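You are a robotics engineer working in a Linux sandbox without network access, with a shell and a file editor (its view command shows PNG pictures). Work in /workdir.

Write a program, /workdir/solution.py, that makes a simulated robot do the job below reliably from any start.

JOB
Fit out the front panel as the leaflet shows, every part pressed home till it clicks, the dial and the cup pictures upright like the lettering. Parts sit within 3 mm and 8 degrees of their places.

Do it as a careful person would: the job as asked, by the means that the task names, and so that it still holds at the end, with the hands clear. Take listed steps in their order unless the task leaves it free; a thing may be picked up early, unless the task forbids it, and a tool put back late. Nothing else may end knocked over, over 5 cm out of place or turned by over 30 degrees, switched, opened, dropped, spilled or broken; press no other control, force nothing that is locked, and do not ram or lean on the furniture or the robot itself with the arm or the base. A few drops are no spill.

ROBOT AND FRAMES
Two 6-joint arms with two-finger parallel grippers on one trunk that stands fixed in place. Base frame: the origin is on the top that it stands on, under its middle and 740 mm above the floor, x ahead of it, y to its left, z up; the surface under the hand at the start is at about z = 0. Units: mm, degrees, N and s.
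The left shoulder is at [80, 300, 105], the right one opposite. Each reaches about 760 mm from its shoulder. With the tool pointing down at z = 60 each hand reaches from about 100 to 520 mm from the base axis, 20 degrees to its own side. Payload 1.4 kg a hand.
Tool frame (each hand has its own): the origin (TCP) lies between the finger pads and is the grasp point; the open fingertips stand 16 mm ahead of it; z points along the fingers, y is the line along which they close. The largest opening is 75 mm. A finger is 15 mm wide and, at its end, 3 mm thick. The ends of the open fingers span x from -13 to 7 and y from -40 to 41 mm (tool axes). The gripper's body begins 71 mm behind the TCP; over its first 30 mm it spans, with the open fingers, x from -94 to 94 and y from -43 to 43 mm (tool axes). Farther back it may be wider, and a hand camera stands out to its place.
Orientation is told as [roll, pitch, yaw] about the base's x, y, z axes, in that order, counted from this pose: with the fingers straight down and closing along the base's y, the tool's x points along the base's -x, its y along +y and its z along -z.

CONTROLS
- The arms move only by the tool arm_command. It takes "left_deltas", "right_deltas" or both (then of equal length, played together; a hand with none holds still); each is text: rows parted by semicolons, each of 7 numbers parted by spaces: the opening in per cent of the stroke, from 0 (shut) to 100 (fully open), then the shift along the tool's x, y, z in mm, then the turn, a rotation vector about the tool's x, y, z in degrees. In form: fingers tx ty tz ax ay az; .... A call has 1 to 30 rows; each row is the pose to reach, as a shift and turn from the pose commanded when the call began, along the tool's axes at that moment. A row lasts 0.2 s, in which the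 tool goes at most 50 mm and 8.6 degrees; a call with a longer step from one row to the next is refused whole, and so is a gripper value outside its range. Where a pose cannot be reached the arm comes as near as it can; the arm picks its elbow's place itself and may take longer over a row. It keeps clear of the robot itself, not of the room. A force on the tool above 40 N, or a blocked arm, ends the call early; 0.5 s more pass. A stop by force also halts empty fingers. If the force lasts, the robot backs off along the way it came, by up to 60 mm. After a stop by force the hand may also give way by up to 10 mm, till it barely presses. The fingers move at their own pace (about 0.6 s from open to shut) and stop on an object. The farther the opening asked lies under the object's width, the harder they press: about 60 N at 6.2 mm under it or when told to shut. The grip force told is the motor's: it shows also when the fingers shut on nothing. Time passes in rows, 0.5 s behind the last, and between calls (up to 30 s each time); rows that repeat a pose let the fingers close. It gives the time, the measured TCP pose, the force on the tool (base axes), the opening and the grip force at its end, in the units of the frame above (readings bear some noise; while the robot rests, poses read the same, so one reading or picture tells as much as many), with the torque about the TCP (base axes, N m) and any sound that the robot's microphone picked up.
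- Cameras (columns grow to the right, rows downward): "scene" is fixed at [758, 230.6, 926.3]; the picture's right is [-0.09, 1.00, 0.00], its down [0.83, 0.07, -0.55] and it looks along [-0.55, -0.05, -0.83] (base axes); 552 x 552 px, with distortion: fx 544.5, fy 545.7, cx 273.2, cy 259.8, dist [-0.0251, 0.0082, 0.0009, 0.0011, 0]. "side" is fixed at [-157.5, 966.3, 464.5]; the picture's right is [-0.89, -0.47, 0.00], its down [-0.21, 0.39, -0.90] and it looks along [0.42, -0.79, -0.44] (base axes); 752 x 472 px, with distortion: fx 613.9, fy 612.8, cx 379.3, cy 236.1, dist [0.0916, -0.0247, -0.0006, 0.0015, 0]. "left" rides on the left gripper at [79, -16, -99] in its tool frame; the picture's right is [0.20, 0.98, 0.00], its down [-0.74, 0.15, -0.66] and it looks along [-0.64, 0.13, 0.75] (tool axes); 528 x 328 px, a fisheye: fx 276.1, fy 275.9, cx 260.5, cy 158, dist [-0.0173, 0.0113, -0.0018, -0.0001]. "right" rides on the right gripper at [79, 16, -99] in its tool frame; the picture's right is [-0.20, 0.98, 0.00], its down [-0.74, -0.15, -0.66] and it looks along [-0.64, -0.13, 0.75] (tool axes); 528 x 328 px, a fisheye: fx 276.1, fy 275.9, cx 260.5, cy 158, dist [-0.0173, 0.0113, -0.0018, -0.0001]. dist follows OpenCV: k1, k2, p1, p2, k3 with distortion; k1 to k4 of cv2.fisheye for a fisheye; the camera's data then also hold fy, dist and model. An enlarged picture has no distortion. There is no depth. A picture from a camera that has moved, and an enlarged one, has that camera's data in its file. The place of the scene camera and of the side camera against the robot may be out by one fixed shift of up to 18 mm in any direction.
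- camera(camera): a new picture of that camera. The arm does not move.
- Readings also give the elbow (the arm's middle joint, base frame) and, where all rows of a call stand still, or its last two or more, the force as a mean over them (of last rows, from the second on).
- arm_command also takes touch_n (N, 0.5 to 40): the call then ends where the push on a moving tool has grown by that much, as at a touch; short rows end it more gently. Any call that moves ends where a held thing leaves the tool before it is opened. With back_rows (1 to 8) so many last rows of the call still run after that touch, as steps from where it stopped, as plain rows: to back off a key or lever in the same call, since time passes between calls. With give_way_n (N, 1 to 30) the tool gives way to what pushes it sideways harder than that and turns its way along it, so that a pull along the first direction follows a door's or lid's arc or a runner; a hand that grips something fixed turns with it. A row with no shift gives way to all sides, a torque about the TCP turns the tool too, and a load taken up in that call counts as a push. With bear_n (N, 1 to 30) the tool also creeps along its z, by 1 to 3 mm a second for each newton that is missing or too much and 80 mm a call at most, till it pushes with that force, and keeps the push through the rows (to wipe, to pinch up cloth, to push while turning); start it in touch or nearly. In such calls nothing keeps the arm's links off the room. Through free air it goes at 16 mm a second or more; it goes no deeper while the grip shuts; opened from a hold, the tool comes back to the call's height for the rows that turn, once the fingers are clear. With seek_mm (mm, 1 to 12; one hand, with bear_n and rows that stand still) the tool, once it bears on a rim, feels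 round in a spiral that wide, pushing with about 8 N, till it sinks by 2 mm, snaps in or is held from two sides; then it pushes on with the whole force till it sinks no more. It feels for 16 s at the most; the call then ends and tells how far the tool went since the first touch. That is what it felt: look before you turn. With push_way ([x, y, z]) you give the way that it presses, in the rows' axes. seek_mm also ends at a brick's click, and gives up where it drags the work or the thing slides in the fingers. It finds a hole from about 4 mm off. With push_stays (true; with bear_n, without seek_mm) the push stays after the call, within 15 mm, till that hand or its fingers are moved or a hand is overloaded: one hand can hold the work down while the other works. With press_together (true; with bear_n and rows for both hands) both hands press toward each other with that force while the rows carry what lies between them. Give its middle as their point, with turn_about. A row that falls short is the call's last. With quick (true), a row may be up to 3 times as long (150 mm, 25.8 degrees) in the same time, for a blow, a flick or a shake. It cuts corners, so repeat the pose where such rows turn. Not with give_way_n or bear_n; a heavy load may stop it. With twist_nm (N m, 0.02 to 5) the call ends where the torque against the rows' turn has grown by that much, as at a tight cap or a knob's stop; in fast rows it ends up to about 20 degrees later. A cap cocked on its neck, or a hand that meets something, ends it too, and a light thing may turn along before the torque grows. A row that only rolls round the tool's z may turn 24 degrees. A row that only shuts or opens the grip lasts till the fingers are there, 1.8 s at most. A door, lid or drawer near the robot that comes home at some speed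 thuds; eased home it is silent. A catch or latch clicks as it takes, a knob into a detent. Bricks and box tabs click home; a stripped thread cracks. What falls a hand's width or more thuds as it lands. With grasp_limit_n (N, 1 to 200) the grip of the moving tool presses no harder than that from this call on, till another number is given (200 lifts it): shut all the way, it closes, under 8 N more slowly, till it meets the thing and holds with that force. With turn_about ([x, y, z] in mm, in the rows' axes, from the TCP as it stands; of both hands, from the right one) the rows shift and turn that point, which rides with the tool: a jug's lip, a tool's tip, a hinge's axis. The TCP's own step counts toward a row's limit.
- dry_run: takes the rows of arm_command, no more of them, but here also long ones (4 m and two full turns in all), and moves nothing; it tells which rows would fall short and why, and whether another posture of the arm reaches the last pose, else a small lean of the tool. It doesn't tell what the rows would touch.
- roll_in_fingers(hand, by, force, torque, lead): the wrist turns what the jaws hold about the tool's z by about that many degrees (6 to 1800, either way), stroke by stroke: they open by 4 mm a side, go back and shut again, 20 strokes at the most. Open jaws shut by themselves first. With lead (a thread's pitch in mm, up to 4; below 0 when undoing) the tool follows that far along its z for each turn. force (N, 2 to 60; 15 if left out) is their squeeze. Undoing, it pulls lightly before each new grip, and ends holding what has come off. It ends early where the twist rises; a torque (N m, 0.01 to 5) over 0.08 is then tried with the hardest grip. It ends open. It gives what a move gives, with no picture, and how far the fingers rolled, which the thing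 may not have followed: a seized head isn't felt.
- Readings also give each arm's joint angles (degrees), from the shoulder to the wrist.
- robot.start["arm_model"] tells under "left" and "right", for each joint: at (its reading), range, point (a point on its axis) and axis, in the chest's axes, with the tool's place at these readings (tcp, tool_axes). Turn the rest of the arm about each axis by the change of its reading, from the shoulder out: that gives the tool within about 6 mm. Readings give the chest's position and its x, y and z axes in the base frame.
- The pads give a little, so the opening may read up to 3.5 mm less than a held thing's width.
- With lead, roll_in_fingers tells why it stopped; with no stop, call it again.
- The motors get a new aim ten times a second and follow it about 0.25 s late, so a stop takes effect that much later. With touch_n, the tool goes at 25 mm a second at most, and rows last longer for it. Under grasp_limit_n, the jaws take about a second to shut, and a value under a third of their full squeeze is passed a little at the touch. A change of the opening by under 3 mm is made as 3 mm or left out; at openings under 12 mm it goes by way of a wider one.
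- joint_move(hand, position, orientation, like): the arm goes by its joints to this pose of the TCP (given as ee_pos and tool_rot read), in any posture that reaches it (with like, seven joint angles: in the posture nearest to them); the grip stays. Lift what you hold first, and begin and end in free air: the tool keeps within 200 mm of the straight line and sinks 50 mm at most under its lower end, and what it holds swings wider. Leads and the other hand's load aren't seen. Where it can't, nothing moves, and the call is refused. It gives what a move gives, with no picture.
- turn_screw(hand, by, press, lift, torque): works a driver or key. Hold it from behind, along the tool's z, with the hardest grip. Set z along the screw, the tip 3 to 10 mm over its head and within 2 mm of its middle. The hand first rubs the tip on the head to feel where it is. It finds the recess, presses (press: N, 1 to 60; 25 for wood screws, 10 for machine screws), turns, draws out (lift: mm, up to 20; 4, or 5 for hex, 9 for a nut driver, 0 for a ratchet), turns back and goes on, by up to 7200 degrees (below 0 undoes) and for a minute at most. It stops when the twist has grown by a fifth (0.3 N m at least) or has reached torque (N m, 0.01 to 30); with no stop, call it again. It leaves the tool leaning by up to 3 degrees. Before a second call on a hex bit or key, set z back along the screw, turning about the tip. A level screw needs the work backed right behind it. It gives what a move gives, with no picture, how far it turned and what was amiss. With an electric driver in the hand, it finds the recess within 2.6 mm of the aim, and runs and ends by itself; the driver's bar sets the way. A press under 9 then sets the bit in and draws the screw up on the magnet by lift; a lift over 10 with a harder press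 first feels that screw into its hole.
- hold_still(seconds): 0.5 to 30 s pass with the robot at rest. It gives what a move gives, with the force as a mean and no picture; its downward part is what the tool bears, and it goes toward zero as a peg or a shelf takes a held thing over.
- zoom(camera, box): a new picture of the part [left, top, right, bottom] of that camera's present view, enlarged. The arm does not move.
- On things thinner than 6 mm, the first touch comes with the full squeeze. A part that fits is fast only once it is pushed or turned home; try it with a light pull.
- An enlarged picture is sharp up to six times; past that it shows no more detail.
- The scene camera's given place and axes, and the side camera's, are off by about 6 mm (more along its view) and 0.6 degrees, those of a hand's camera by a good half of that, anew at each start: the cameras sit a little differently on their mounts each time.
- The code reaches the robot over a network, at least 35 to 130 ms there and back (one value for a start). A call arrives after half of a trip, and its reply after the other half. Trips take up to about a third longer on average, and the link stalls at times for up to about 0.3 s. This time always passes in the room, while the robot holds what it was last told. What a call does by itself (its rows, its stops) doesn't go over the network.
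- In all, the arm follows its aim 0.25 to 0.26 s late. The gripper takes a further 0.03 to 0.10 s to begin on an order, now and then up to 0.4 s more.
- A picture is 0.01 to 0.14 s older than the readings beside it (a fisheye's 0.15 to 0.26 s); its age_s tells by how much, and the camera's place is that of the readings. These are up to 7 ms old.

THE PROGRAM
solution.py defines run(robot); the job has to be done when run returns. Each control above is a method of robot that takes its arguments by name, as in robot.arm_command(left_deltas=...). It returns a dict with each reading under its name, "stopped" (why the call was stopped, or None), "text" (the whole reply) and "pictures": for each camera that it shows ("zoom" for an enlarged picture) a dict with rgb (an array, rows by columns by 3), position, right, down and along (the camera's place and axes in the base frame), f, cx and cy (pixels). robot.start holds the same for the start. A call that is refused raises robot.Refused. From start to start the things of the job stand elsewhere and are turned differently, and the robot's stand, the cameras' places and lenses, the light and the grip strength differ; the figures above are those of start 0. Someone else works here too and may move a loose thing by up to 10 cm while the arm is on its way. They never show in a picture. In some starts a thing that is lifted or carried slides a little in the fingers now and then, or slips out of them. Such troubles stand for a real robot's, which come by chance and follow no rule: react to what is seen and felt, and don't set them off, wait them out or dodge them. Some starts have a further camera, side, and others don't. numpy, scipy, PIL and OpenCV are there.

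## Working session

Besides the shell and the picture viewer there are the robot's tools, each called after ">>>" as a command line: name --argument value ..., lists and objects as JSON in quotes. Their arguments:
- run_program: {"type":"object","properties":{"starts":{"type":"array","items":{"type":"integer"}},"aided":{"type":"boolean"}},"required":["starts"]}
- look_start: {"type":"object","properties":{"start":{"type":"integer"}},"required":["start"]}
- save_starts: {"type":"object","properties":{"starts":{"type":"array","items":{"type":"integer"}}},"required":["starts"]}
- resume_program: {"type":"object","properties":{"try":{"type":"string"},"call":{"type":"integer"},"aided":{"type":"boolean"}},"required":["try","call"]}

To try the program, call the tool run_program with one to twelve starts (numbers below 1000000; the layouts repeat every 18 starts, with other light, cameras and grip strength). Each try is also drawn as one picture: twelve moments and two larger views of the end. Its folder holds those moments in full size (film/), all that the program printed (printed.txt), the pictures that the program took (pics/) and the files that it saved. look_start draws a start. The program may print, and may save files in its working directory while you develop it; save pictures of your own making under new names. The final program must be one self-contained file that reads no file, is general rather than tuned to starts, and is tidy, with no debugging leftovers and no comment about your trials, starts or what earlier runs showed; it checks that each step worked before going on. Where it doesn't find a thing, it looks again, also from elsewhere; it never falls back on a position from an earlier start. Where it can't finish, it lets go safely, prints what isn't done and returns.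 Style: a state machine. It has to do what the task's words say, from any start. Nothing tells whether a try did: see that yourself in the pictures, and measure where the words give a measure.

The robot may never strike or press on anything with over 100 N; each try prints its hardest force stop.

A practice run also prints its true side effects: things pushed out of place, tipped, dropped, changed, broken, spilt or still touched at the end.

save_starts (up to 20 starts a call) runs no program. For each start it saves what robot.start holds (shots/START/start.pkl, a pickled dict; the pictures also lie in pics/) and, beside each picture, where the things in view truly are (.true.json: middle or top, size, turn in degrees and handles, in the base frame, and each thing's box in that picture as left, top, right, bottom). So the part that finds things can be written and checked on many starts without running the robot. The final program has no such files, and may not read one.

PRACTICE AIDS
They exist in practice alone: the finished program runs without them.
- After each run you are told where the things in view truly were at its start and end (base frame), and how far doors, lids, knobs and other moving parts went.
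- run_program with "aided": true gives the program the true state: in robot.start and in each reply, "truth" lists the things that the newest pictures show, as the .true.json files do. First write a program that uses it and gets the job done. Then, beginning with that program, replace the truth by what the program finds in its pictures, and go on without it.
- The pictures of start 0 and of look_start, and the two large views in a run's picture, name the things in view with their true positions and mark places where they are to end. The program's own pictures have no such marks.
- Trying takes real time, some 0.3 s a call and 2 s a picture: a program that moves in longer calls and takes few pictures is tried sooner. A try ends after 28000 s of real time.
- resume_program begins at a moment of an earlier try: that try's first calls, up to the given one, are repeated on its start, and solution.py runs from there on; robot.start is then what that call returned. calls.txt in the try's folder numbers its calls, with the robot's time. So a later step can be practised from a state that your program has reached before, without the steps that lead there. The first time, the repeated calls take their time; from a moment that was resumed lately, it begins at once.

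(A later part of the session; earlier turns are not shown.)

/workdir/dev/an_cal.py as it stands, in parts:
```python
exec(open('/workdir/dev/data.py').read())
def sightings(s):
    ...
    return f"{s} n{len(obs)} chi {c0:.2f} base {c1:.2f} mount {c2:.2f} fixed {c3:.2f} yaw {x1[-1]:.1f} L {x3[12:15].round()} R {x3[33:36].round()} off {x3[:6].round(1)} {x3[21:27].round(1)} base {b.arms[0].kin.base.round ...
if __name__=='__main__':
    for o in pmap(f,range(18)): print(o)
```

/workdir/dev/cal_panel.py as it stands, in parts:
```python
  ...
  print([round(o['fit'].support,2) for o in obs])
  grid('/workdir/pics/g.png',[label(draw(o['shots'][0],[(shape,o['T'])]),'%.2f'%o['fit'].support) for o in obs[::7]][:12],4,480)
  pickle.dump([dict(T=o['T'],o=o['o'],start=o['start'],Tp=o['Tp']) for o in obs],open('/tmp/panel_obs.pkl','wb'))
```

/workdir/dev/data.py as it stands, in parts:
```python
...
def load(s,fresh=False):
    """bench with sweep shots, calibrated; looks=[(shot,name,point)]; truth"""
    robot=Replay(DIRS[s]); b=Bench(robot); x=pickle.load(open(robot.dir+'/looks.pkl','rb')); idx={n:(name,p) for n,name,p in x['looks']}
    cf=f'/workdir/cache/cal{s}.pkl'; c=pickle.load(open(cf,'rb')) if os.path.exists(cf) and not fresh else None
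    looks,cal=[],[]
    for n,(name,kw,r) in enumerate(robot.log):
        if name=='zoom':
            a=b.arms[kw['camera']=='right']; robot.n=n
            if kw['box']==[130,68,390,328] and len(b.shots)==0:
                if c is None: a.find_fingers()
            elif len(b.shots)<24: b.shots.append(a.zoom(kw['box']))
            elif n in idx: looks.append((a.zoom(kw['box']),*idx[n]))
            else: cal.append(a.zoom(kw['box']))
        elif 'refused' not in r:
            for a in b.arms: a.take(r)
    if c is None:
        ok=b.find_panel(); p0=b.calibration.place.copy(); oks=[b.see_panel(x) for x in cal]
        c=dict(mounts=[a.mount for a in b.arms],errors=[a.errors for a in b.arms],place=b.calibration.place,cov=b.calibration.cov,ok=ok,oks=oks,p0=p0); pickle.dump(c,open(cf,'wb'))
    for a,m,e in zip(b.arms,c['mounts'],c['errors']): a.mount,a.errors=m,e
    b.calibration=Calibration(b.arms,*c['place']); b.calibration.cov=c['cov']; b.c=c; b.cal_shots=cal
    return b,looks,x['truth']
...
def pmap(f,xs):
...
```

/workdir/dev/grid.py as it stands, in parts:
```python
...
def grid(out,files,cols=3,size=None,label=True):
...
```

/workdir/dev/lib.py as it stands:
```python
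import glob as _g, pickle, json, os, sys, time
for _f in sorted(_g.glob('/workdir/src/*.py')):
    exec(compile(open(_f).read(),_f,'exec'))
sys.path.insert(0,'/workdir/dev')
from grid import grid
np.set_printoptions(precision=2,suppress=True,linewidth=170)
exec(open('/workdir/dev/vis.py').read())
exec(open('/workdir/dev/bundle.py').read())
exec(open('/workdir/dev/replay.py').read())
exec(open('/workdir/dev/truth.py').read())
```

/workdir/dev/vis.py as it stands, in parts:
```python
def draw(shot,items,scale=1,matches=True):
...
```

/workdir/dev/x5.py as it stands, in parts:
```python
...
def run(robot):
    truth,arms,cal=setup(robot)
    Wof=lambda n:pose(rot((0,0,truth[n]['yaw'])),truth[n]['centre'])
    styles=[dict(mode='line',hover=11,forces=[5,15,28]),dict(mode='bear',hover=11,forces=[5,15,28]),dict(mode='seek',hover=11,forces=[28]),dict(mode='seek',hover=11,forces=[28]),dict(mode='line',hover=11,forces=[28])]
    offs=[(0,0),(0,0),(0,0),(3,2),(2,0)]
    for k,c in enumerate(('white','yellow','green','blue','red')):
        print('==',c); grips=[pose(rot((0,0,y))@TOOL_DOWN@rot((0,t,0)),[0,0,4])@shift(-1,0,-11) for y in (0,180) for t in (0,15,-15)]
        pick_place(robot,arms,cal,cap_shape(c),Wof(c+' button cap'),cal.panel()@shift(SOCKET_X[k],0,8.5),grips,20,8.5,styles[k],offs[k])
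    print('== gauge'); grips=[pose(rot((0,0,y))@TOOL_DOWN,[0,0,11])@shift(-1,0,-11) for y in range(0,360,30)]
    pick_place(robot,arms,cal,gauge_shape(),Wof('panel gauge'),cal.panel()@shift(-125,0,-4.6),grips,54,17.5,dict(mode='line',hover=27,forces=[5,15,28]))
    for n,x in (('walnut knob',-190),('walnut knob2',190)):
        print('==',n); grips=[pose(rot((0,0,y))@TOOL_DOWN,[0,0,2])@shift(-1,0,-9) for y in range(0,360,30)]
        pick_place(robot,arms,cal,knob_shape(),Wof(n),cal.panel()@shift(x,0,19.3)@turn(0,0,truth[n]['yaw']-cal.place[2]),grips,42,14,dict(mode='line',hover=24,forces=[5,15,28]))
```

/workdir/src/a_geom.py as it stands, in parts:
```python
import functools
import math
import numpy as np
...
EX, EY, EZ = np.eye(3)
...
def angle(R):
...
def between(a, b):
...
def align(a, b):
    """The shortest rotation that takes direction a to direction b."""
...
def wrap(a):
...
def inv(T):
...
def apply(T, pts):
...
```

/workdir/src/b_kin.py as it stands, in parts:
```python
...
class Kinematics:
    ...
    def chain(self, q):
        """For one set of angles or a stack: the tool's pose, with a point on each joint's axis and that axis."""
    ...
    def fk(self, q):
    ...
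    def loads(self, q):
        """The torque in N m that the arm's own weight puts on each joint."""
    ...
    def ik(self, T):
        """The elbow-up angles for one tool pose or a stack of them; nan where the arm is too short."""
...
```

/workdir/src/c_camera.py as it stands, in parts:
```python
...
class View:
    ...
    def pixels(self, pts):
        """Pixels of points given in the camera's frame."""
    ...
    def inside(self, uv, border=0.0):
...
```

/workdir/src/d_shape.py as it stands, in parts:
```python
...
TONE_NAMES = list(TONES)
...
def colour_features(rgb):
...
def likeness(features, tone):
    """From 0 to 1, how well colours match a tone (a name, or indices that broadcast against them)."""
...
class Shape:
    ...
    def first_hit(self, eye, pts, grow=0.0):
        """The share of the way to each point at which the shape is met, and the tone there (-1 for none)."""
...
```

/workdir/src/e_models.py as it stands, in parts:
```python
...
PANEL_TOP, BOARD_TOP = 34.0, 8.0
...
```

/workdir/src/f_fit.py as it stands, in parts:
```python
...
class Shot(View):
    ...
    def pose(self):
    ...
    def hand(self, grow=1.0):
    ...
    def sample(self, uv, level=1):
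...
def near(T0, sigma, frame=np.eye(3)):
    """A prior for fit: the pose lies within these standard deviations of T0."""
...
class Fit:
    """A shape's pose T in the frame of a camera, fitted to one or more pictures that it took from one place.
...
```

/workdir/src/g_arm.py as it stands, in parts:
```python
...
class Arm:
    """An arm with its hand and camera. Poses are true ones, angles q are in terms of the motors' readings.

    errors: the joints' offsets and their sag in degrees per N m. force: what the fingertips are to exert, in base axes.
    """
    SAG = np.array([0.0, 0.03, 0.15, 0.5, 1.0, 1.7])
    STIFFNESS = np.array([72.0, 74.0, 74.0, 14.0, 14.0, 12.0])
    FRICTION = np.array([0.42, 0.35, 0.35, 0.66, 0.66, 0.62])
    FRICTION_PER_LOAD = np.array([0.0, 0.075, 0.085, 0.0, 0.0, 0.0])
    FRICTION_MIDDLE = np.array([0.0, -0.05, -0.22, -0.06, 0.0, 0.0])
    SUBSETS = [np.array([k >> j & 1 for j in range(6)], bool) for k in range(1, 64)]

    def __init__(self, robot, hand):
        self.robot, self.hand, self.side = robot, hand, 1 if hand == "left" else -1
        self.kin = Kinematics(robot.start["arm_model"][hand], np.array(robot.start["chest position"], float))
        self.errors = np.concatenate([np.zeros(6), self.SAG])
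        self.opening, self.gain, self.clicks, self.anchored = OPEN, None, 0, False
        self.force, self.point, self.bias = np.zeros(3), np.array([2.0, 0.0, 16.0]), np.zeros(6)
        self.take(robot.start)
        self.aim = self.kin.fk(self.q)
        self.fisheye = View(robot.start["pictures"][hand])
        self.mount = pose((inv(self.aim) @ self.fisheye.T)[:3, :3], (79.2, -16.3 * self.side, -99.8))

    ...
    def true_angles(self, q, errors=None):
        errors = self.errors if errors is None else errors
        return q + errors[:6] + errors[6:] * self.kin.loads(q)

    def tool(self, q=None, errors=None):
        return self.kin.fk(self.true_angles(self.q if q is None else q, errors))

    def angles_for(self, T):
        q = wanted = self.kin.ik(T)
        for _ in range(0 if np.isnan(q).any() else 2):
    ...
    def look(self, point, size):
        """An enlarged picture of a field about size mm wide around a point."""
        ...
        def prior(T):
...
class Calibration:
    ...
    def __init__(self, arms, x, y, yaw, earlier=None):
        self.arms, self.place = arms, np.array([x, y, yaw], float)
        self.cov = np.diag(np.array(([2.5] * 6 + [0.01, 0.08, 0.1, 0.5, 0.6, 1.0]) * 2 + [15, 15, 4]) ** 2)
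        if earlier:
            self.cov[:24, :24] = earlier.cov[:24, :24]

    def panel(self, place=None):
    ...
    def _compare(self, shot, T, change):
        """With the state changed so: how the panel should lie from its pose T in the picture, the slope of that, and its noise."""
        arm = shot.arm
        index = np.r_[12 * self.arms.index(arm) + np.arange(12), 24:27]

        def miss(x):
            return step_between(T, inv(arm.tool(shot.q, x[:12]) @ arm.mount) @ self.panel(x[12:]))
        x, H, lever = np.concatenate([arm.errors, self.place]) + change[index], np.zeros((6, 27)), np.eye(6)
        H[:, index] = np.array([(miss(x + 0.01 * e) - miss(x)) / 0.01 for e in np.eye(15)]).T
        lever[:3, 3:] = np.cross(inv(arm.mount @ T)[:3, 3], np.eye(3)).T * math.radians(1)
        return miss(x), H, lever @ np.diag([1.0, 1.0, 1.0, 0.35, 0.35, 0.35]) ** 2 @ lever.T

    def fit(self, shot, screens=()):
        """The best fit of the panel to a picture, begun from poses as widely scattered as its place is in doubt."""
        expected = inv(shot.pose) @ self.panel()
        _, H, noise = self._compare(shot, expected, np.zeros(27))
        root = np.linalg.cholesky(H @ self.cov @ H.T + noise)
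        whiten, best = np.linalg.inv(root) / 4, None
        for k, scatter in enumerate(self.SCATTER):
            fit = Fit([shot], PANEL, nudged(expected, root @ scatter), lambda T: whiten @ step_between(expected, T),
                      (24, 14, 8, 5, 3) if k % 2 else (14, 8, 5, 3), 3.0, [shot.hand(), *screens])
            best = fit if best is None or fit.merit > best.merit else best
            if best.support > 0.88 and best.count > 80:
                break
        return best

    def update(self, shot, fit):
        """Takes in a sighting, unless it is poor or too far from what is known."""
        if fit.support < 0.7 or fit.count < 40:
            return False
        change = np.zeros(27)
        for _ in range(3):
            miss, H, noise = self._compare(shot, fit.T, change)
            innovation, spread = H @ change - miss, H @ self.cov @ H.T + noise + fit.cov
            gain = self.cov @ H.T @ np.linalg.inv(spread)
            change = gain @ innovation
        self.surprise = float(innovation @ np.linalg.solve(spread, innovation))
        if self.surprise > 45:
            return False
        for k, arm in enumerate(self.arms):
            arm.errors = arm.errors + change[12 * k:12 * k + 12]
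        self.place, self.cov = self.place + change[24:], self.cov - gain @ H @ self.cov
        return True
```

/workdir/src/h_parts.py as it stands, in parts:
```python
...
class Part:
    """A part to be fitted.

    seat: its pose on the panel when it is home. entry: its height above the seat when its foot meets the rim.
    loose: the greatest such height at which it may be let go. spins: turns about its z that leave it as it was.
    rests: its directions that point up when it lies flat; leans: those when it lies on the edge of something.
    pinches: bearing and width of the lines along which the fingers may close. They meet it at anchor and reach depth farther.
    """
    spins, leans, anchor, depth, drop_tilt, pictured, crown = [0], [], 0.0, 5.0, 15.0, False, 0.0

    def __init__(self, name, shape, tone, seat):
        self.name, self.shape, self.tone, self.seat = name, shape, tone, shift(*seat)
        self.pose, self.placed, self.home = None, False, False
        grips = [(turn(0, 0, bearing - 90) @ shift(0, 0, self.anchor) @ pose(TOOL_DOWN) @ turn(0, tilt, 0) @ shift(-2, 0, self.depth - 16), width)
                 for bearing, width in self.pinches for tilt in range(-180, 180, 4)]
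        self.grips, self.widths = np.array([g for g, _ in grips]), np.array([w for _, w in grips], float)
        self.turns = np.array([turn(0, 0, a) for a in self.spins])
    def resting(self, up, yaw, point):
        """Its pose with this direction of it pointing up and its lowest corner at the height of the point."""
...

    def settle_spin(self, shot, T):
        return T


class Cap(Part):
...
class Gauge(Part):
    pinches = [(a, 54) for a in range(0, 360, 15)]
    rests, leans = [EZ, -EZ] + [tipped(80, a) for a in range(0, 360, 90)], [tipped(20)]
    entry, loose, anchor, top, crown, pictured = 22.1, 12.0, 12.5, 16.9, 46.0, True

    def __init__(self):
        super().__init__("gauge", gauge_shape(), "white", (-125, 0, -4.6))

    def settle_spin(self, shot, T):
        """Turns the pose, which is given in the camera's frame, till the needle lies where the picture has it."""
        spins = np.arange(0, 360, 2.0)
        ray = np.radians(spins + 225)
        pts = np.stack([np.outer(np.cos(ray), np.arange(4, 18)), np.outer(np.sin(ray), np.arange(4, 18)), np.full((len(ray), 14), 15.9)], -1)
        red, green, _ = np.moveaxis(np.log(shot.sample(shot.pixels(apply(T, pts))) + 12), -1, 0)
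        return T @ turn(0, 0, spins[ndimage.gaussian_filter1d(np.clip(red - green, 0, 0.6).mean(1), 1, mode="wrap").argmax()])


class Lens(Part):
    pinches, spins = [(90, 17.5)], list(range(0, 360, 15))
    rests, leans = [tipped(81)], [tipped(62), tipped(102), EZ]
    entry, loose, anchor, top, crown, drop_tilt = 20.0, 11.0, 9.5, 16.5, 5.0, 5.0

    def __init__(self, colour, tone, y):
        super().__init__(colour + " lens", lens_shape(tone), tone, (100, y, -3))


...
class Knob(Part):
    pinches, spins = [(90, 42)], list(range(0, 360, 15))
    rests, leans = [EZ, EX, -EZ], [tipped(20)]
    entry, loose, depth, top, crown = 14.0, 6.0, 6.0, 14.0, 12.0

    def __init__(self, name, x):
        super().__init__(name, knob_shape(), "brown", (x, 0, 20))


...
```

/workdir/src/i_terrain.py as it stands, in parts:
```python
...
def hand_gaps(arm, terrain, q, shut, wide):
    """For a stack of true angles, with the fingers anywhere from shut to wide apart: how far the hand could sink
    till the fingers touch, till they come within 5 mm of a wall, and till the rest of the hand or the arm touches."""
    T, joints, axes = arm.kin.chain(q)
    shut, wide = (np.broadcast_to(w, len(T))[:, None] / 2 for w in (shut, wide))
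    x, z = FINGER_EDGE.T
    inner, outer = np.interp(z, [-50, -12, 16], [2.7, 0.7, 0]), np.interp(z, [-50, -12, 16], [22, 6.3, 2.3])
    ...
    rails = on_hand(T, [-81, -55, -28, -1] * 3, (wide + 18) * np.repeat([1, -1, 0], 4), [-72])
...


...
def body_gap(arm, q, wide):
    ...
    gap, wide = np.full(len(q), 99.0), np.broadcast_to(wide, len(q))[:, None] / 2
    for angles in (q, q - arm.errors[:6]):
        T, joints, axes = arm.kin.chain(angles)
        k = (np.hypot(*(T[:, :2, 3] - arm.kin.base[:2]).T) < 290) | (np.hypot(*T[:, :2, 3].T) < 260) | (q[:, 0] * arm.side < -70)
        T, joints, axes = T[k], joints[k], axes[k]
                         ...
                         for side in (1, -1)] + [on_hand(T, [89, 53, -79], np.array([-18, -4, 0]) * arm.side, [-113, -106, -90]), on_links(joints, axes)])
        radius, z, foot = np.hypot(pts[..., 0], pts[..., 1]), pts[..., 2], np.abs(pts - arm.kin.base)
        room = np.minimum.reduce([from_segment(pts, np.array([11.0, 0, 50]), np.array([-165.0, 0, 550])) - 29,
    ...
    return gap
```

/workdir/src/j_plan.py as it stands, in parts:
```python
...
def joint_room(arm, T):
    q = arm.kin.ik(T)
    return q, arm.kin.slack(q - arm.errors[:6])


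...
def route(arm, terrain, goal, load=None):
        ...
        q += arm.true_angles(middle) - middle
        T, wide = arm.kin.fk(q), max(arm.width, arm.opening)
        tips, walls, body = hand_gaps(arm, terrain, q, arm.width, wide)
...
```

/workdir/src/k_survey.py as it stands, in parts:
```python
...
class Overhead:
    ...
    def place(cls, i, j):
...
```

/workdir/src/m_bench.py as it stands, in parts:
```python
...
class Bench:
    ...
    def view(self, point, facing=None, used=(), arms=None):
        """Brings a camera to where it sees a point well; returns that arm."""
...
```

```bash
cd /workdir
python3 - <<'E'
p='src/a_geom.py'; s=open(p).read()
s=s.replace("import functools\n","import copy\nimport functools\n"); open(p,'w').write(s)
p='src/g_arm.py'; s=open(p).read()
s=s.replace('''    errors: the joints' offsets and their sag in degrees per N m. force: what the fingertips are to exert, in base axes.''',
'''    errors: the joints' offsets, their sag in degrees per N m, and how far the TCP lay from its reading at the start.
    kin is the arm as its motors tell it, real as it is. force: what the hand is to exert at point, in base axes.''')
s=s.replace('''        self.errors = np.concatenate([np.zeros(6), self.SAG])
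        self.opening''','''        self.opening''')
s=s.replace('''        self.aim = self.kin.fk(self.q)
        self.fisheye''','''        self.first, self.aim = self.q, self.kin.fk(self.q)
        self.learn(np.concatenate([np.zeros(6), self.SAG, np.zeros(3)]))
        self.fisheye''')
s=s.replace('''        return q + errors[:6] + errors[6:] * self.kin.loads(q)

    def tool(self, q=None, errors=None):
        return self.kin.fk(self.true_angles(self.q if q is None else q, errors))

    def angles_for(self, T):
        q = wanted = self.kin.ik(T)''','''        return q + errors[:6] + errors[6:12] * self.kin.loads(q)

    def built_with(self, errors):
        real = copy.copy(self.kin)
        real.base = real.base + errors[12:] + (real.fk(self.first) - real.fk(self.true_angles(self.first, errors)))[:3, 3]
        return real

    def learn(self, errors):
        self.errors, self.real = errors, self.built_with(errors)

    def tool(self, q=None, errors=None):
        return (self.real if errors is None else self.built_with(errors)).fk(self.true_angles(self.q if q is None else q, errors))

    def angles_for(self, T):
        q = wanted = self.real.ik(T)''')
s=s.replace("([2.5] * 6 + [0.01, 0.08, 0.1, 0.5, 0.6, 1.0]) * 2 + [15, 15, 4]","([0.6, 0.7, 0.9, 2.8, 2.0, 2.8, 0.01, 0.05, 0.07, 0.3, 0.4, 1.0, 2, 2, 2]) * 2 + [15, 15, 4]")
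s=s.replace("self.cov[:24, :24] = earlier.cov[:24, :24]","self.cov[:30, :30] = earlier.cov[:30, :30]")
s=s.replace("index = np.r_[12 * self.arms.index(arm) + np.arange(12), 24:27]","index = np.r_[15 * self.arms.index(arm) + np.arange(15), 30:33]")
s=s.replace("arm.tool(shot.q, x[:12]) @ arm.mount) @ self.panel(x[12:]))","arm.tool(shot.q, x[:15]) @ arm.mount) @ self.panel(x[15:]))")
s=s.replace("np.zeros((6, 27))","np.zeros((6, 33))").replace("np.zeros(27)","np.zeros(33)").replace("for e in np.eye(15)]).T","for e in np.eye(18)]).T")
s=s.replace("H[:, index] = np.array([(miss(x + 0.01 * e) - miss(x)) / 0.01","here = miss(x)\n        H[:, index] = np.array([(miss(x + 0.01 * e) - here) / 0.01").replace("return miss(x), H, lever","return here, H, lever")
s=s.replace("arm.errors = arm.errors + change[12 * k:12 * k + 12]","arm.learn(arm.errors + change[15 * k:15 * k + 15])").replace("change[24:]","change[30:]")
s=s.replace("SAG = np.array([0.0, 0.03, 0.15, 0.5, 1.0, 1.7])","SAG = np.array([0.0, 0.05, 0.16, 0.55, 0.85, 1.7])")
open(p,'w').write(s)
p='src/i_terrain.py'; s=open(p).read()
s=s.replace("    T, joints, axes = arm.kin.chain(q)\n    shut","    T, joints, axes = arm.real.chain(q)\n    shut")
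s=s.replace('''    for angles in (q, q - arm.errors[:6]):
        T, joints, axes = arm.kin.chain(angles)
        k = (np.hypot(*(T[:, :2, 3] - arm.kin.base[:2]).T)''','''    for kin, angles in ((arm.real, q), (arm.kin, q - arm.errors[:6])):
        T, joints, axes = kin.chain(angles)
        k = (np.hypot(*(T[:, :2, 3] - kin.base[:2]).T)''').replace("np.abs(pts - arm.kin.base)","np.abs(pts - kin.base)")
open(p,'w').write(s)
p='src/j_plan.py'; s=open(p).read()
s=s.replace("    q = arm.kin.ik(T)\n","    q = arm.real.ik(T)\n").replace("T, wide = arm.kin.fk(q)","T, wide = arm.real.fk(q)")
open(p,'w').write(s)
p='dev/data.py'; s=open(p).read()
s=s.replace("a.mount,a.errors=m,e","a.mount=m; a.learn(e)"); open(p,'w').write(s)
E
cat > /tmp/t.py <<'E'
exec(open('/workdir/dev/data.py').read())
def f(s):
    b,looks,truth=load(s,True)
    tp=[t for t in truth if t['name']=='front panel'][0]; c=b.calibration
    return f"{s} {sum(b.c['oks'])}/{len(b.c['oks'])} first {(b.c['p0'][:2]-tp['centre'][:2]).round(1)} d {(c.place[:2]-tp['centre'][:2]).round(1)} {wrap(c.place[2]-tp['yaw']):.1f} L {b.arms[0].errors[[0,1,2,3,4,5,12,13,14]].round(1)} R {b.arms[1].errors[[0,1,2,3,4,5,12,13,14]].round(1)}"
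for o in pmap(f,range(18)): print(o)
E
time python3 /tmp/t.py
```

```text
0 8/8 first [ 1.  -0.3] d [0.2 0.2] 0.1 L [-0.2 -0.1 -0.7  1.6 -0.9  0.5 -0.2  0.6 -0.6] R [-0.   0.4 -0.6  1.2  0.1 -2.4  0.2 -0.7 -1.5]
1 7/8 first [ 0.7 -0.5] d [-0.4  0.5] -0.1 L [-0.5 -0.2 -0.8  2.8 -1.3 -3.3 -0.6  0.8 -0.1] R [-0.1  0.4 -0.3  3.8  0.  -3.3  0.6 -0.8 -1.8]
2 8/8 first [-0.2  1. ] d [-0.6  0.8] -0.3 L [-0.2  0.1 -0.7 -5.  -1.6 -7.5 -0.3 -0.  -1.3] R [ 0.1  0.1 -0.6 -3.7  0.5  0.8  0.1 -0.   0.2]
3 8/8 first [-0.2 -0.3] d [-0.6 -0.8] 0.1 L [-0.3  0.1 -0.8 -2.6 -1.3  1.4 -0.2  0.4 -0.5] R [ 0.2  0.  -0.5 -0.9  0.7  4.2  0.  -0.2 -0.6]
4 8/8 first [1.9 2.3] d [0.6 2.3] 0.1 L [ 0.4  0.5 -1.7  0.2  2.5 -2.9  0.6  0.3 -1.7] R [ 0.   0.2 -0.9 -4.7  1.5 -0.8 -0.5 -0.2 -1. ]
5 7/8 first [ 0.4 -0.2] d [-0.3  0.2] -0.0 L [-0.2  0.  -0.5  0.1 -0.6 -2.2 -0.   0.6  0.4] R [ 0.2  0.2 -0.8 -0.5  1.  -0.6 -0.  -0.6 -0.8]
6 8/8 first [-0.3  0.4] d [-0.7  0.4] -0.2 L [-0.1  0.  -0.8 -0.8 -1.1  0.6 -0.3  0.8 -0.6] R [-0.1 -0.1 -0.   0.5 -0.1 -1.2  0.2 -0.9 -0.8]
7 8/8 first [0.8 0.3] d [0.1 0.8] -0.2 L [ 0.1 -0.3 -0.9  1.3  0.1 -1.2 -0.1  0.2  0.6] R [-0.2  0.3 -0.3  2.4 -0.2 -2.6  0.1 -0.3 -0.1]
8 8/8 first [-0.5 -0. ] d [-1.  -0.6] 0.1 L [ 0.3  0.1 -0.1  0.9  1.1  2.2  0.4  0.4 -1.8] R [ 0.2 -0.2 -0.7 -3.1  0.8  2.  -0.4 -0.7 -0.6]
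9 7/8 first [0.8 0.7] d [-0.8 -0.5] 0.2 L [-0.4  0.7 -0.7  1.2 -1.5  2.4 -0.2  0.7 -3. ] R [ 0.2  0.2 -0.8  2.   0.1 -1.   0.2 -0.6 -1.3]
10 8/8 first [ 0.8 -1. ] d [-0.1 -0.8] 0.0 L [-0.9  0.2 -0.5  2.9 -3.3 -3.  -1.   0.5 -1.4] R [ 0.  -0.  -0.5  1.4 -0.1  1.5  0.9 -0.6 -0.5]
11 7/8 first [-0.1 -0.8] d [-1.  -0.7] -0.0 L [ 0.1  0.1 -0.5  0.4  0.3  0.5  0.1 -0.2 -1. ] R [ 0.1  0.4 -0.5 -3.4 -1.  -4.  -0.1  0.1 -2.5]
12 7/8 first [-0.2  3. ] d [-1.   1.6] -0.1 L [ 0.   0.1 -0.3 -3.   1.4  3.   1.1  1.  -2.1] R [ 0.9  0.1 -0.6  1.4  4.1  0.4 -1.2 -0.8  0. ]
13 7/8 first [ 0.4 -0.3] d [-0.7  0.1] 0.1 L [-0.4  0.2 -1.   0.7 -1.2  0.1 -0.3  0.1 -1.3] R [ 0.1  0.1 -0.5  0.8  0.9 -2.2  0.3 -0.2 -0.7]
14 8/8 first [ 0.2 -0.9] d [-1.  -0.7] 0.1 L [-0.2  0.2 -0.6  2.  -0.1 -2.1  0.3  0.8 -0.6] R [ 0.6  0.1 -0.6 -0.6  1.6  0.3 -0.4 -0.9 -1.9]
15 8/8 first [ 0.8 -0.9] d [ 0.2 -0.9] -0.4 L [-0.3  0.6 -1.   1.3 -1.  -1.4 -0.5  1.  -1.6] R [-0.1  0.2 -1.   1.3  0.1  1.1  0.4 -1.  -0.8]
16 8/8 first [0.7 2.9] d [-0.1  1.6] 0.4 L [ 0.   0.8 -1.7 -0.8  1.3 -2.4  0.7  1.5 -2.8] R [ 0.6 -0.2 -0.  -4.5  2.5  0.3 -0.6 -1.4 -0.9]
17 8/8 first [-0.  -2.4] d [-0.8 -1.6] 0.3 L [-0.8 -0.1 -0.7  0.8 -3.9  1.  -1.3  0.6 -0.7] R [-0.3 -0.1 -0.4 -5.2 -1.3  0.6  1.2 -0.7 -0.6]
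real	1m25.691s
user	2m40.036s
sys	0m1.741s
```

```bash
cd /workdir
cat > src/l_sight.py <<'E'
# --------------------------------------------------------------------------- finding a part in a picture
class Window:
    """A square cut from a picture around a point, as if seen head-on, with cells of even size at that point."""

    def __init__(self, shot, point, half, cell, screens):
        self.point, self.cell, self.n = point, cell, int(half / cell)
        self.axes = align(EZ, point)
        span = np.arange(-self.n, self.n + 1) * cell
        self.pts = point + span[:, None, None] * self.axes[:, 1] + span[:, None] * self.axes[:, 0]
        uv = shot.pixels(self.pts)
        self.valid = shot.inside(uv, 1) & (self.pts[..., 2] > 1)
        for shape, T, grow in screens:
            self.valid[self.valid] = shape.first_hit(inv(T)[:3, 3], apply(inv(T), self.pts[self.valid]), grow)[0] > 1
        self.rgb = shot.sample(uv, 1 if cell * shot.f[0] / point[2] < 3 else 2)
        self.features, self._odds = colour_features(self.rgb), {}
        self.background = 0.06 + sum(self.like(tone) * cv2.blur(self.like(tone), (int(90 / cell),) * 2) for tone in ("mat", "steel", "black"))
        slope = np.sqrt(sum((cv2.Sobel(self.rgb, -1, *d, scale=1 / 8) ** 2).sum(2) for d in ((1, 0), (0, 1))))
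        self.edges = cv2.GaussianBlur((slope / (slope + 8) - 0.4) * self.valid, (0, 0), 0.7)

    def like(self, tone):
        return likeness(self.features, tone).astype(np.float32)

    def odds(self, tone):
        """The log odds, in each cell, of a thing of this tone against the background."""
        if tone not in self._odds:
            like = 0.25 if TONE_NAMES[tone] == "chrome" else self.like(tone)
            self._odds[tone] = (np.log((0.06 + like) / self.background) * self.valid).astype(np.float32)
        return self._odds[tone]

    def paint(self, shape, T, half):
        """The tones that the shape shows at pose T, in the cells within half mm of the middle."""
        margin = max(0, self.n - int(half / self.cell) - 1)
        pts = self.pts[margin:len(self.pts) - margin, margin:len(self.pts) - margin]
        return shape.paint(inv(T)[:3, 3], apply(inv(T), pts.reshape(-1, 3))).reshape(pts.shape[:2])

    def slide(self, shape, T):
        """The best score of the shape as it slides across the window, and the ray through its origin there."""
        tones = self.paint(shape, T, shape.radius + 2)
        rim = cv2.morphologyEx((tones + 1).astype(np.uint8), cv2.MORPH_GRADIENT, np.ones((3, 3))) > 0
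        layers = [(self.odds(tone), tones == tone) for tone in np.unique(tones[tones >= 0])] + [(3 * self.edges, rim)]
        score = sum(cv2.matchTemplate(cells, mask.astype(np.float32), cv2.TM_CCORR) for cells, mask in layers)
        i, j = np.unravel_index(score.argmax(), score.shape)
        return float(score[i, j]) * self.cell ** 2, self.pts[i + len(tones) // 2, j + len(tones) // 2]


class Sighting:
    """A part fitted to a picture: local is its pose in the camera's frame, pose in the base frame.

    agreement tells how well its faces have their colours, shown how much of it is in sight, and evidence sums up both
    its colours and its edges, for the choice between parts and between poses.
    """

    def __init__(self, shot, part, start, prior, screens, reaches=(14, 9, 5, 3)):
        self.shot, self.part = shot, part
        self.fit = Fit([shot], part.shape, start, prior, reaches, 1.0, screens)
        if part.settle_spin and self.fit.support > 0.3:
            spun = part.settle_spin(shot, self.fit.T)
            spin = inv(spun) @ self.fit.T
            self.fit = Fit([shot], part.shape, spun, lambda T: prior(T @ spin), (4, 3), 1.0, screens)
        self.local, self.pose = self.fit.T, shot.pose @ self.fit.T
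        self.agreement = self.shown = self.evidence = 0.0
        if self.fit.count:
            window = Window(shot, self.local[:3, 3], part.shape.radius + 1, part.shape.radius / 26, screens)
            tones = window.paint(part.shape, self.local, np.inf)
            masks = {tone: (tones == tone) & window.valid for tone in np.unique(tones[tones >= 0])}
            likes = [(window.like(tone)[m].mean(), m.sum() ** 0.5) for tone, m in masks.items() if m.any() and TONE_NAMES[tone] != "chrome"]
            if likes:
                self.agreement, self.shown = np.average(*zip(*likes)[:1], weights=[w for _, w in likes]), window.valid[tones >= 0].mean()
E
python3 - <<'E'
p='/workdir/src/l_sight.py'; s=open(p).read()
a=s.index("        self.agreement = self.shown")
s=s[:a]+'''        self.agreement = self.shown = self.evidence = 0.0
        if self.fit.count:
            self._weigh(Window(shot, self.local[:3, 3], part.shape.radius + 1, part.shape.radius / 26, screens))

    def _weigh(self, window):
        tones = window.paint(self.part.shape, self.local, np.inf)
        masks = {tone: (tones == tone) & window.valid for tone in np.unique(tones[(tones >= 0) & window.valid])}
        likes = np.array([(window.like(tone)[m].mean(), m.sum() ** 0.5) for tone, m in masks.items() if TONE_NAMES[tone] != "chrome"])
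        if len(likes):
            self.agreement, self.shown = float(np.average(likes[:, 0], weights=likes[:, 1])), float(window.valid[tones >= 0].mean())
            colours = sum(np.where(window.like(tone) > 0.5, 1.0, window.like(tone) * 4 - 1)[m].sum() if TONE_NAMES[tone] != "chrome" else 0.0 for tone, m in masks.items())
            self.evidence = colours * window.cell ** 2 + 8 * self.fit.count * (self.fit.support - 0.5)

    @property
    def quality(self):
        return self.fit.merit * self.agreement


def search(shot, part, point, reach, screens):
    """The best sighting of a part that lies on the bench within about reach mm of a point; None if that is out of view."""
    back, eye = inv(shot.pose), shot.pose[:3, 3]
    if apply(back, point)[2] < 30 or eye[2] < point[2] + 30:
        return None
    window, found = Window(shot, apply(back, point), reach + part.shape.radius + 4, part.shape.radius / 15, screens), []
    for up in part.rests + part.leans:
        for yaw in range(0, 360, 360 if part.round and abs(up[2]) > 0.99 else 15):
            T = part.resting(up, yaw, EZ * BOARD_TOP / 2)
            T[:3, 3] = eye + (point - eye) * (T[2, 3] - eye[2]) / (point[2] - eye[2])
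            score, ray = window.slide(part.shape, back @ T)
            ray = shot.pose[:3, :3] @ ray
            T[:3, 3] = eye + ray * (T[2, 3] - eye[2]) / min(ray[2], -1.0)
            found.append((score, T))
    starts = []
    for _, T in sorted(found, key=lambda x: -x[0]):
        if len(starts) < 12 and all(part.turned_by(T, other) > 25 for other in starts):
            starts.append(T)
    sightings = [Sighting(shot, part, back @ T, near(back @ T, (6, 6, 3, 12, 12, 20), back[:3, :3]), screens) for T in starts]
    return max(sightings, key=lambda s: s.evidence)
'''
open(p,'w').write(s)
p='/workdir/src/h_parts.py'; s=open(p).read()
s=s.replace('''    def settle_spin(self, shot, T):
        return T

''','''    def turned_by(self, A, B):
        """The least angle between two poses of it, as they look."""
        if self.round:
            return between(A[:3, 2], B[:3, 2])
        return min(angle(A[:3, :3].T @ B[:3, :3] @ spin[:3, :3]) for spin in self.turns)

''')
s=s.replace("spins, leans, anchor, depth, drop_tilt, pictured, crown = [0], [], 0.0, 5.0, 15.0, False, 0.0","spins, anchor, depth, drop_tilt, pictured, crown, round, settle_spin = [0], 0.0, 5.0, 15.0, False, 0.0, False, None")
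s=s.replace("entry, loose, anchor, top, crown, pictured = 22.1, 12.0, 12.5, 16.9, 46.0, True","entry, loose, anchor, top, crown, pictured, round = 22.1, 12.0, 12.5, 16.9, 46.0, True, True")
s=s.replace("entry, loose, anchor, top, crown, drop_tilt = 20.0, 11.0, 9.5, 16.5, 5.0, 5.0","entry, loose, anchor, top, crown, drop_tilt, round = 20.0, 11.0, 9.5, 16.5, 5.0, 5.0, True")
s=s.replace("entry, loose, depth, top, crown = 14.0, 6.0, 6.0, 14.0, 12.0","entry, loose, depth, top, crown, round = 14.0, 6.0, 6.0, 14.0, 12.0, True")
open(p,'w').write(s)
E
cat > dev/ev_sight.py <<'E'
exec(open('/workdir/dev/data.py').read())
NAME={'white button cap':0,'yellow button cap':1,'green button cap':2,'blue button cap':3,'red button cap':4,'panel gauge':5,'orange pilot lens':6,'green pilot lens':7,'mains rocker':8,'walnut knob':9}
def crop(shot,S,size=150,text=''):
    im=draw(shot,[(S.part.shape,S.local)],2); u=shot.pixels(S.local[:3,3])*2; h=int((S.part.shape.radius+8)*shot.f[0]/max(50,S.local[2,3])*2)
    im=cv2.resize(cv2.getRectSubPix(im,(2*h,2*h),tuple(float(x) for x in u)),(size,size),interpolation=cv2.INTER_AREA)
    for k,t in enumerate(text.split('\n')): cv2.putText(im,t,(2,10+k*(size-14)),0,.36,(0,0,0),3); cv2.putText(im,t,(2,10+k*(size-14)),0,.36,(0,255,255),1)
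    return im
def f(s):
    b,looks,truth=load(s); out=[]
    for shot,name,p in looks:
        if name not in NAME or s==8: continue
        t0=time.time(); S=search(shot,b.parts[NAME[name]],p,25,[shot.hand()])
        if S is None: continue
        t=min((t for t in truth if t['name']==name),key=lambda t:np.linalg.norm(p-t['centre']))
        d=S.pose[:3,3]-t['centre']; dy=wrap(math.degrees(math.atan2(S.pose[1,0],S.pose[0,0]))-t['yaw'])
        out.append((NAME[name],s,d,dy,between(S.pose[:3,2],EZ),S.fit.support,S.agreement,S.shown,time.time()-t0,
           crop(shot,S,150,f"{s} s{S.fit.support:.2f} a{S.agreement:.2f} t{between(S.pose[:3,2],EZ):.0f}\n{d[0]:.0f} {d[1]:.0f} {d[2]:.0f} y{dy:.0f}")))
    return out
if __name__=='__main__':
    R=sorted((x for o in pmap(f,range(18)) for x in o),key=lambda x:x[:2])
    grid('/workdir/pics/g.png',[x[-1] for x in R if x[0]<5],12); grid('/workdir/pics/h.png',[x[-1] for x in R if x[0]>=5],12)
    for k in range(10):
        X=[x for x in R if x[0]==k]; print(k,len(X),'med d',np.median([x[2] for x in X],0),'mad',np.median([abs(x[2]) for x in X],0),'sup',np.percentile([x[5] for x in X],[10,50]),'agr',np.percentile([x[6] for x in X],[10,50]),'t',np.mean([x[8] for x in X]).round(1))
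E
time python3 dev/ev_sight.py
```

```text
multiprocessing.pool.RemoteTraceback: 
"""
Traceback (most recent call last):
  File "/workdir/dev/ev_sight.py", line 12, in f
    t0=time.time(); S=search(shot,b.parts[NAME[name]],p,25,[shot.hand()])
                      ~~~~~~^^^^^^^^^^^^^^^^^^^^^^^^^^^^^^^^^^^^^^^^^^^^^
  File "/workdir/src/l_sight.py", line 97, in search
    sightings = [Sighting(shot, part, back @ T, near(back @ T, (6, 6, 3, 12, 12, 20), back[:3, :3]), screens) for T in starts]
                 ~~~~~~~~^^^^^^^^^^^^^^^^^^^^^^^^^^^^^^^^^^^^^^^^^^^^^^^^^^^^^^^^^^^^^^^^^^^^^^^^^^^^^^^^^^^^
  File "/workdir/src/l_sight.py", line 63, in __init__
    self._weigh(Window(shot, self.local[:3, 3], part.shape.radius + 1, part.shape.radius / 26, screens))
    ~~~~~~~~~~~^^^^^^^^^^^^^^^^^^^^^^^^^^^^^^^^^^^^^^^^^^^^^^^^^^^^^^^^^^^^^^^^^^^^^^^^^^^^^^^^^^^^^^^^^
  File "/workdir/src/l_sight.py", line 66, in _weigh
    tones = window.paint(self.part.shape, self.local, np.inf)
  File "/workdir/src/l_sight.py", line 32, in paint
    margin = max(0, self.n - int(half / self.cell) - 1)
                             ~~~^^^^^^^^^^^^^^^^^^
OverflowError: cannot convert float infinity to integer
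"""

The above exception was the direct cause of the following exception:

Traceback (most recent call last):
  File "/workdir/dev/ev_sight.py", line 20, in <module>
    R=sorted((x for o in pmap(f,range(18)) for x in o),key=lambda x:x[:2])
                         ~~~~^^^^^^^^^^^^^
  File "<string>", line 37, in pmap
OverflowError: cannot convert float infinity to integer

real	0m11.327s
user	0m20.005s
sys	0m1.086s
```

View /workdir/pics/g.png

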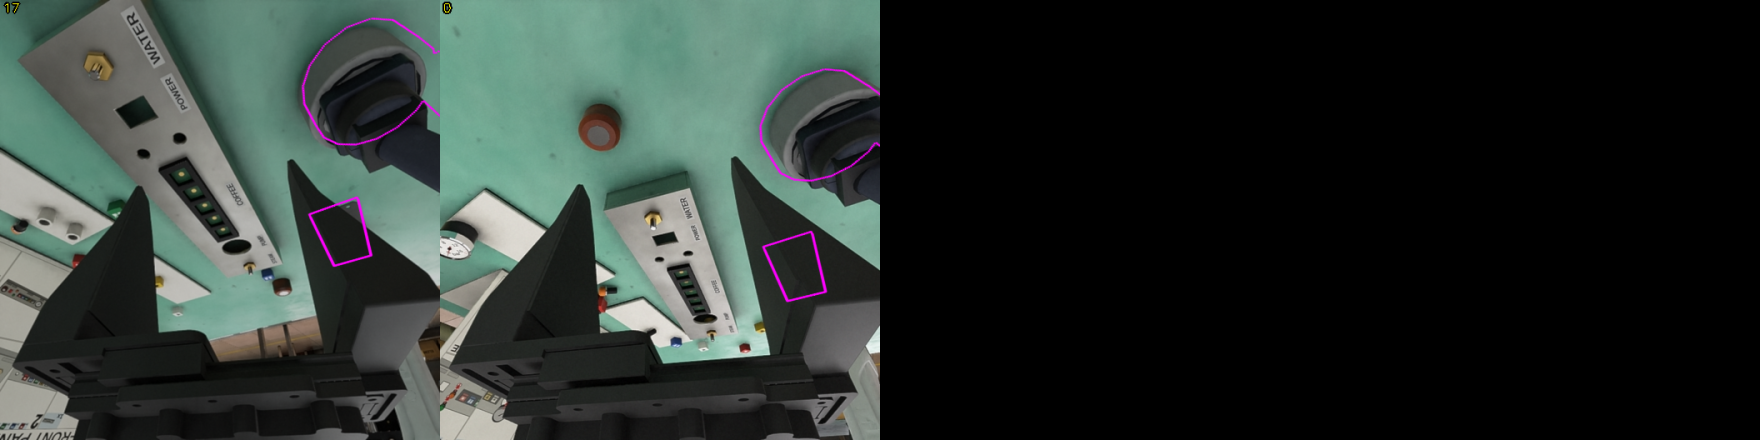

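```bash
cd /workdir && sed -i 's/tones = window.paint(self.part.shape, self.local, np.inf)/tones = window.paint(self.part.shape, self.local, self.part.shape.radius + 1)/' src/l_sight.py && time python3 dev/ev_sight.py 2>&1 | tail -20
```

```text
0 17 med d [-0.72  0.44 -0.89] mad [1.22 0.7  1.55] sup [0.68 0.92] agr [0.84 0.9 ] t 0.5
1 17 med d [-1.28  1.39 -1.58] mad [1.41 1.41 3.09] sup [0.32 0.78] agr [0.44 0.82] t 0.5
2 17 med d [-0.45  0.45  0.01] mad [1.07 0.87 1.23] sup [0.66 0.83] agr [0.77 0.88] t 0.5
3 17 med d [-1.34  0.29 -0.32] mad [1.34 1.05 1.66] sup [0.78 0.88] agr [0.74 0.86] t 0.5
4 17 med d [-0.9   0.77 -0.37] mad [1.35 1.11 2.11] sup [0.73 0.95] agr [0.82 0.87] t 0.4
5 17 med d [-1.08 -0.71 -0.47] mad [1.31 1.37 2.64] sup [0.36 0.56] agr [0.81 0.9 ] t 0.5
6 17 med d [-0.86 -0.93  1.27] mad [1.21 1.28 1.53] sup [0.74 0.88] agr [0.76 0.86] t 0.2
7 17 med d [-0.83 -0.3   1.78] mad [0.83 0.97 1.85] sup [0.77 0.89] agr [0.86 0.93] t 0.2
8 17 med d [-0.55 -0.07 -1.25] mad [0.83 1.01 1.56] sup [0.67 0.77] agr [0.85 0.91] t 0.5
9 33 med d [-1.9   0.15  1.74] mad [2.12 1.77 1.88] sup [0.73 0.81] agr [0.71 0.81] t 0.3
real	0m51.423s
user	1m34.327s
sys	0m1.535s
```

View /workdir/pics/g.png

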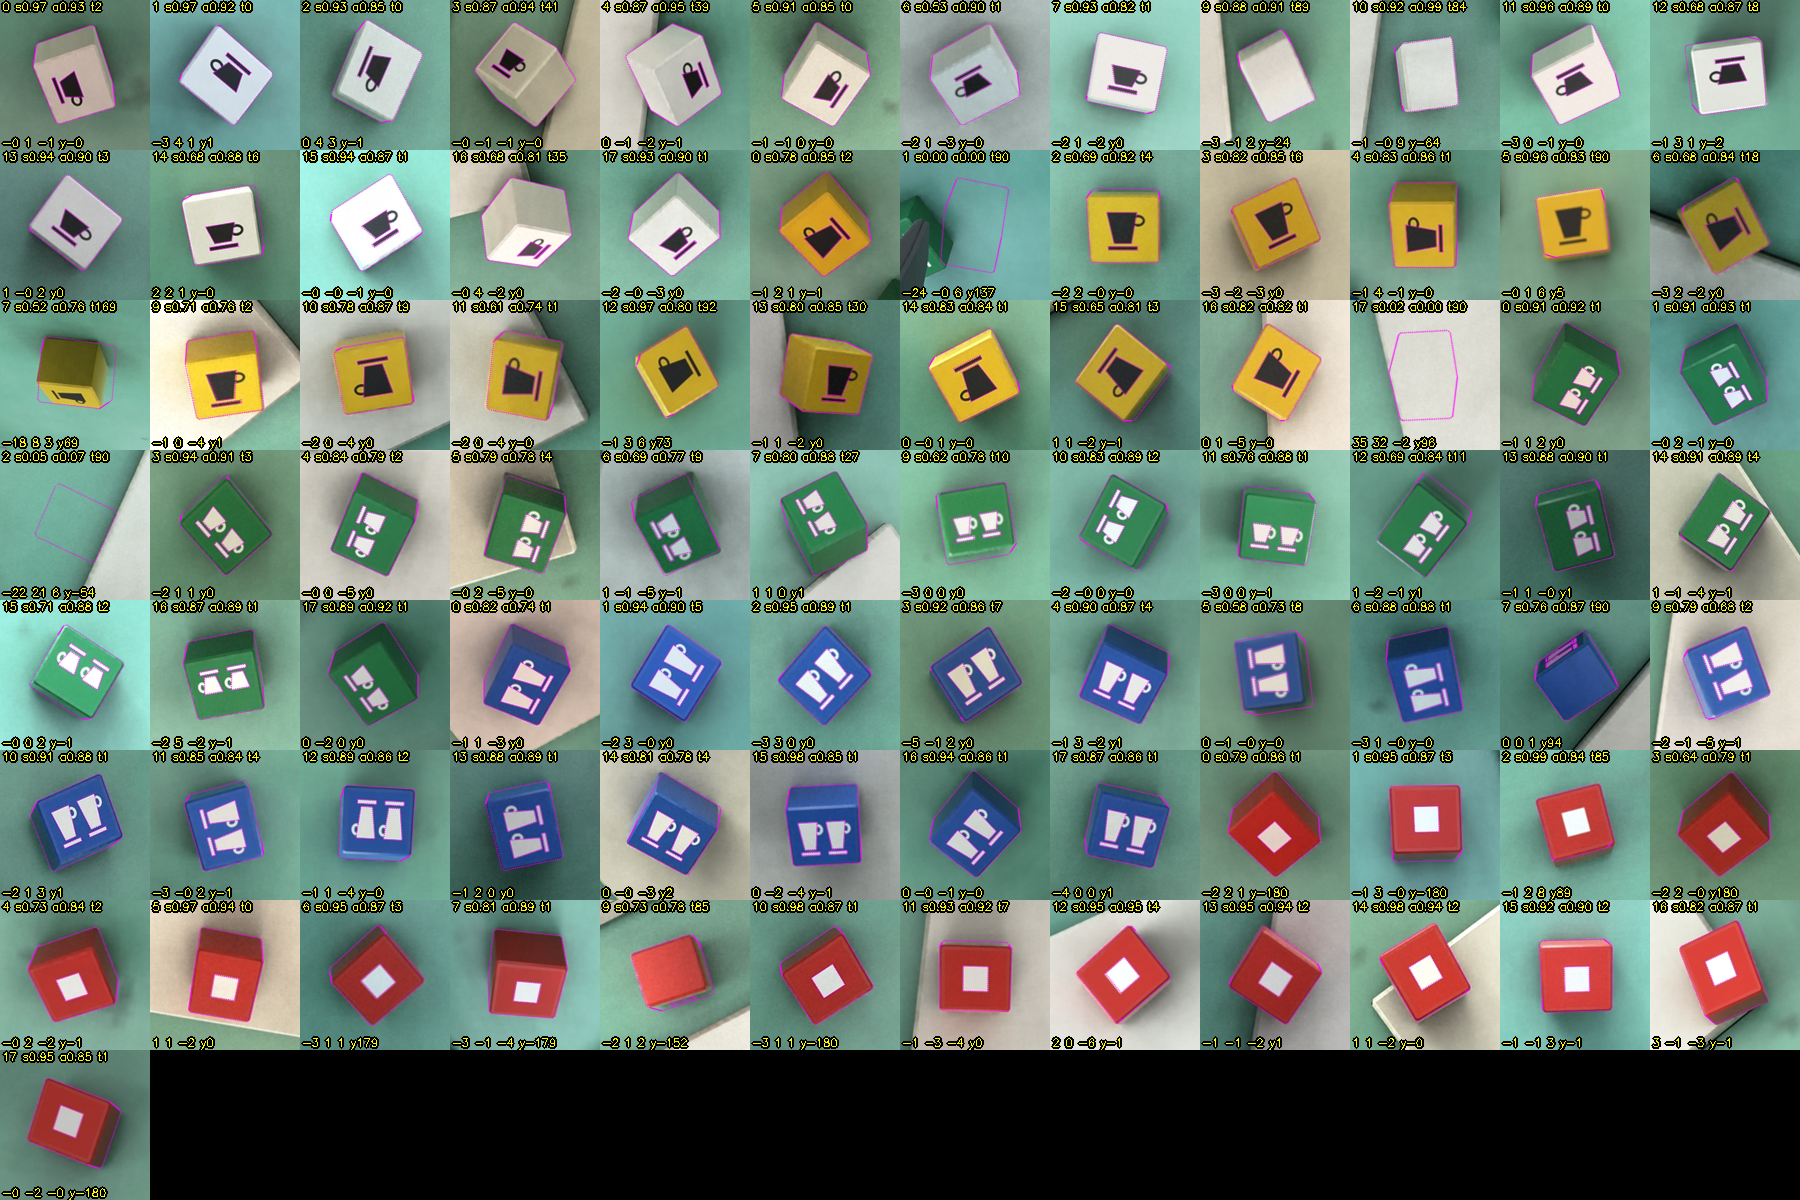

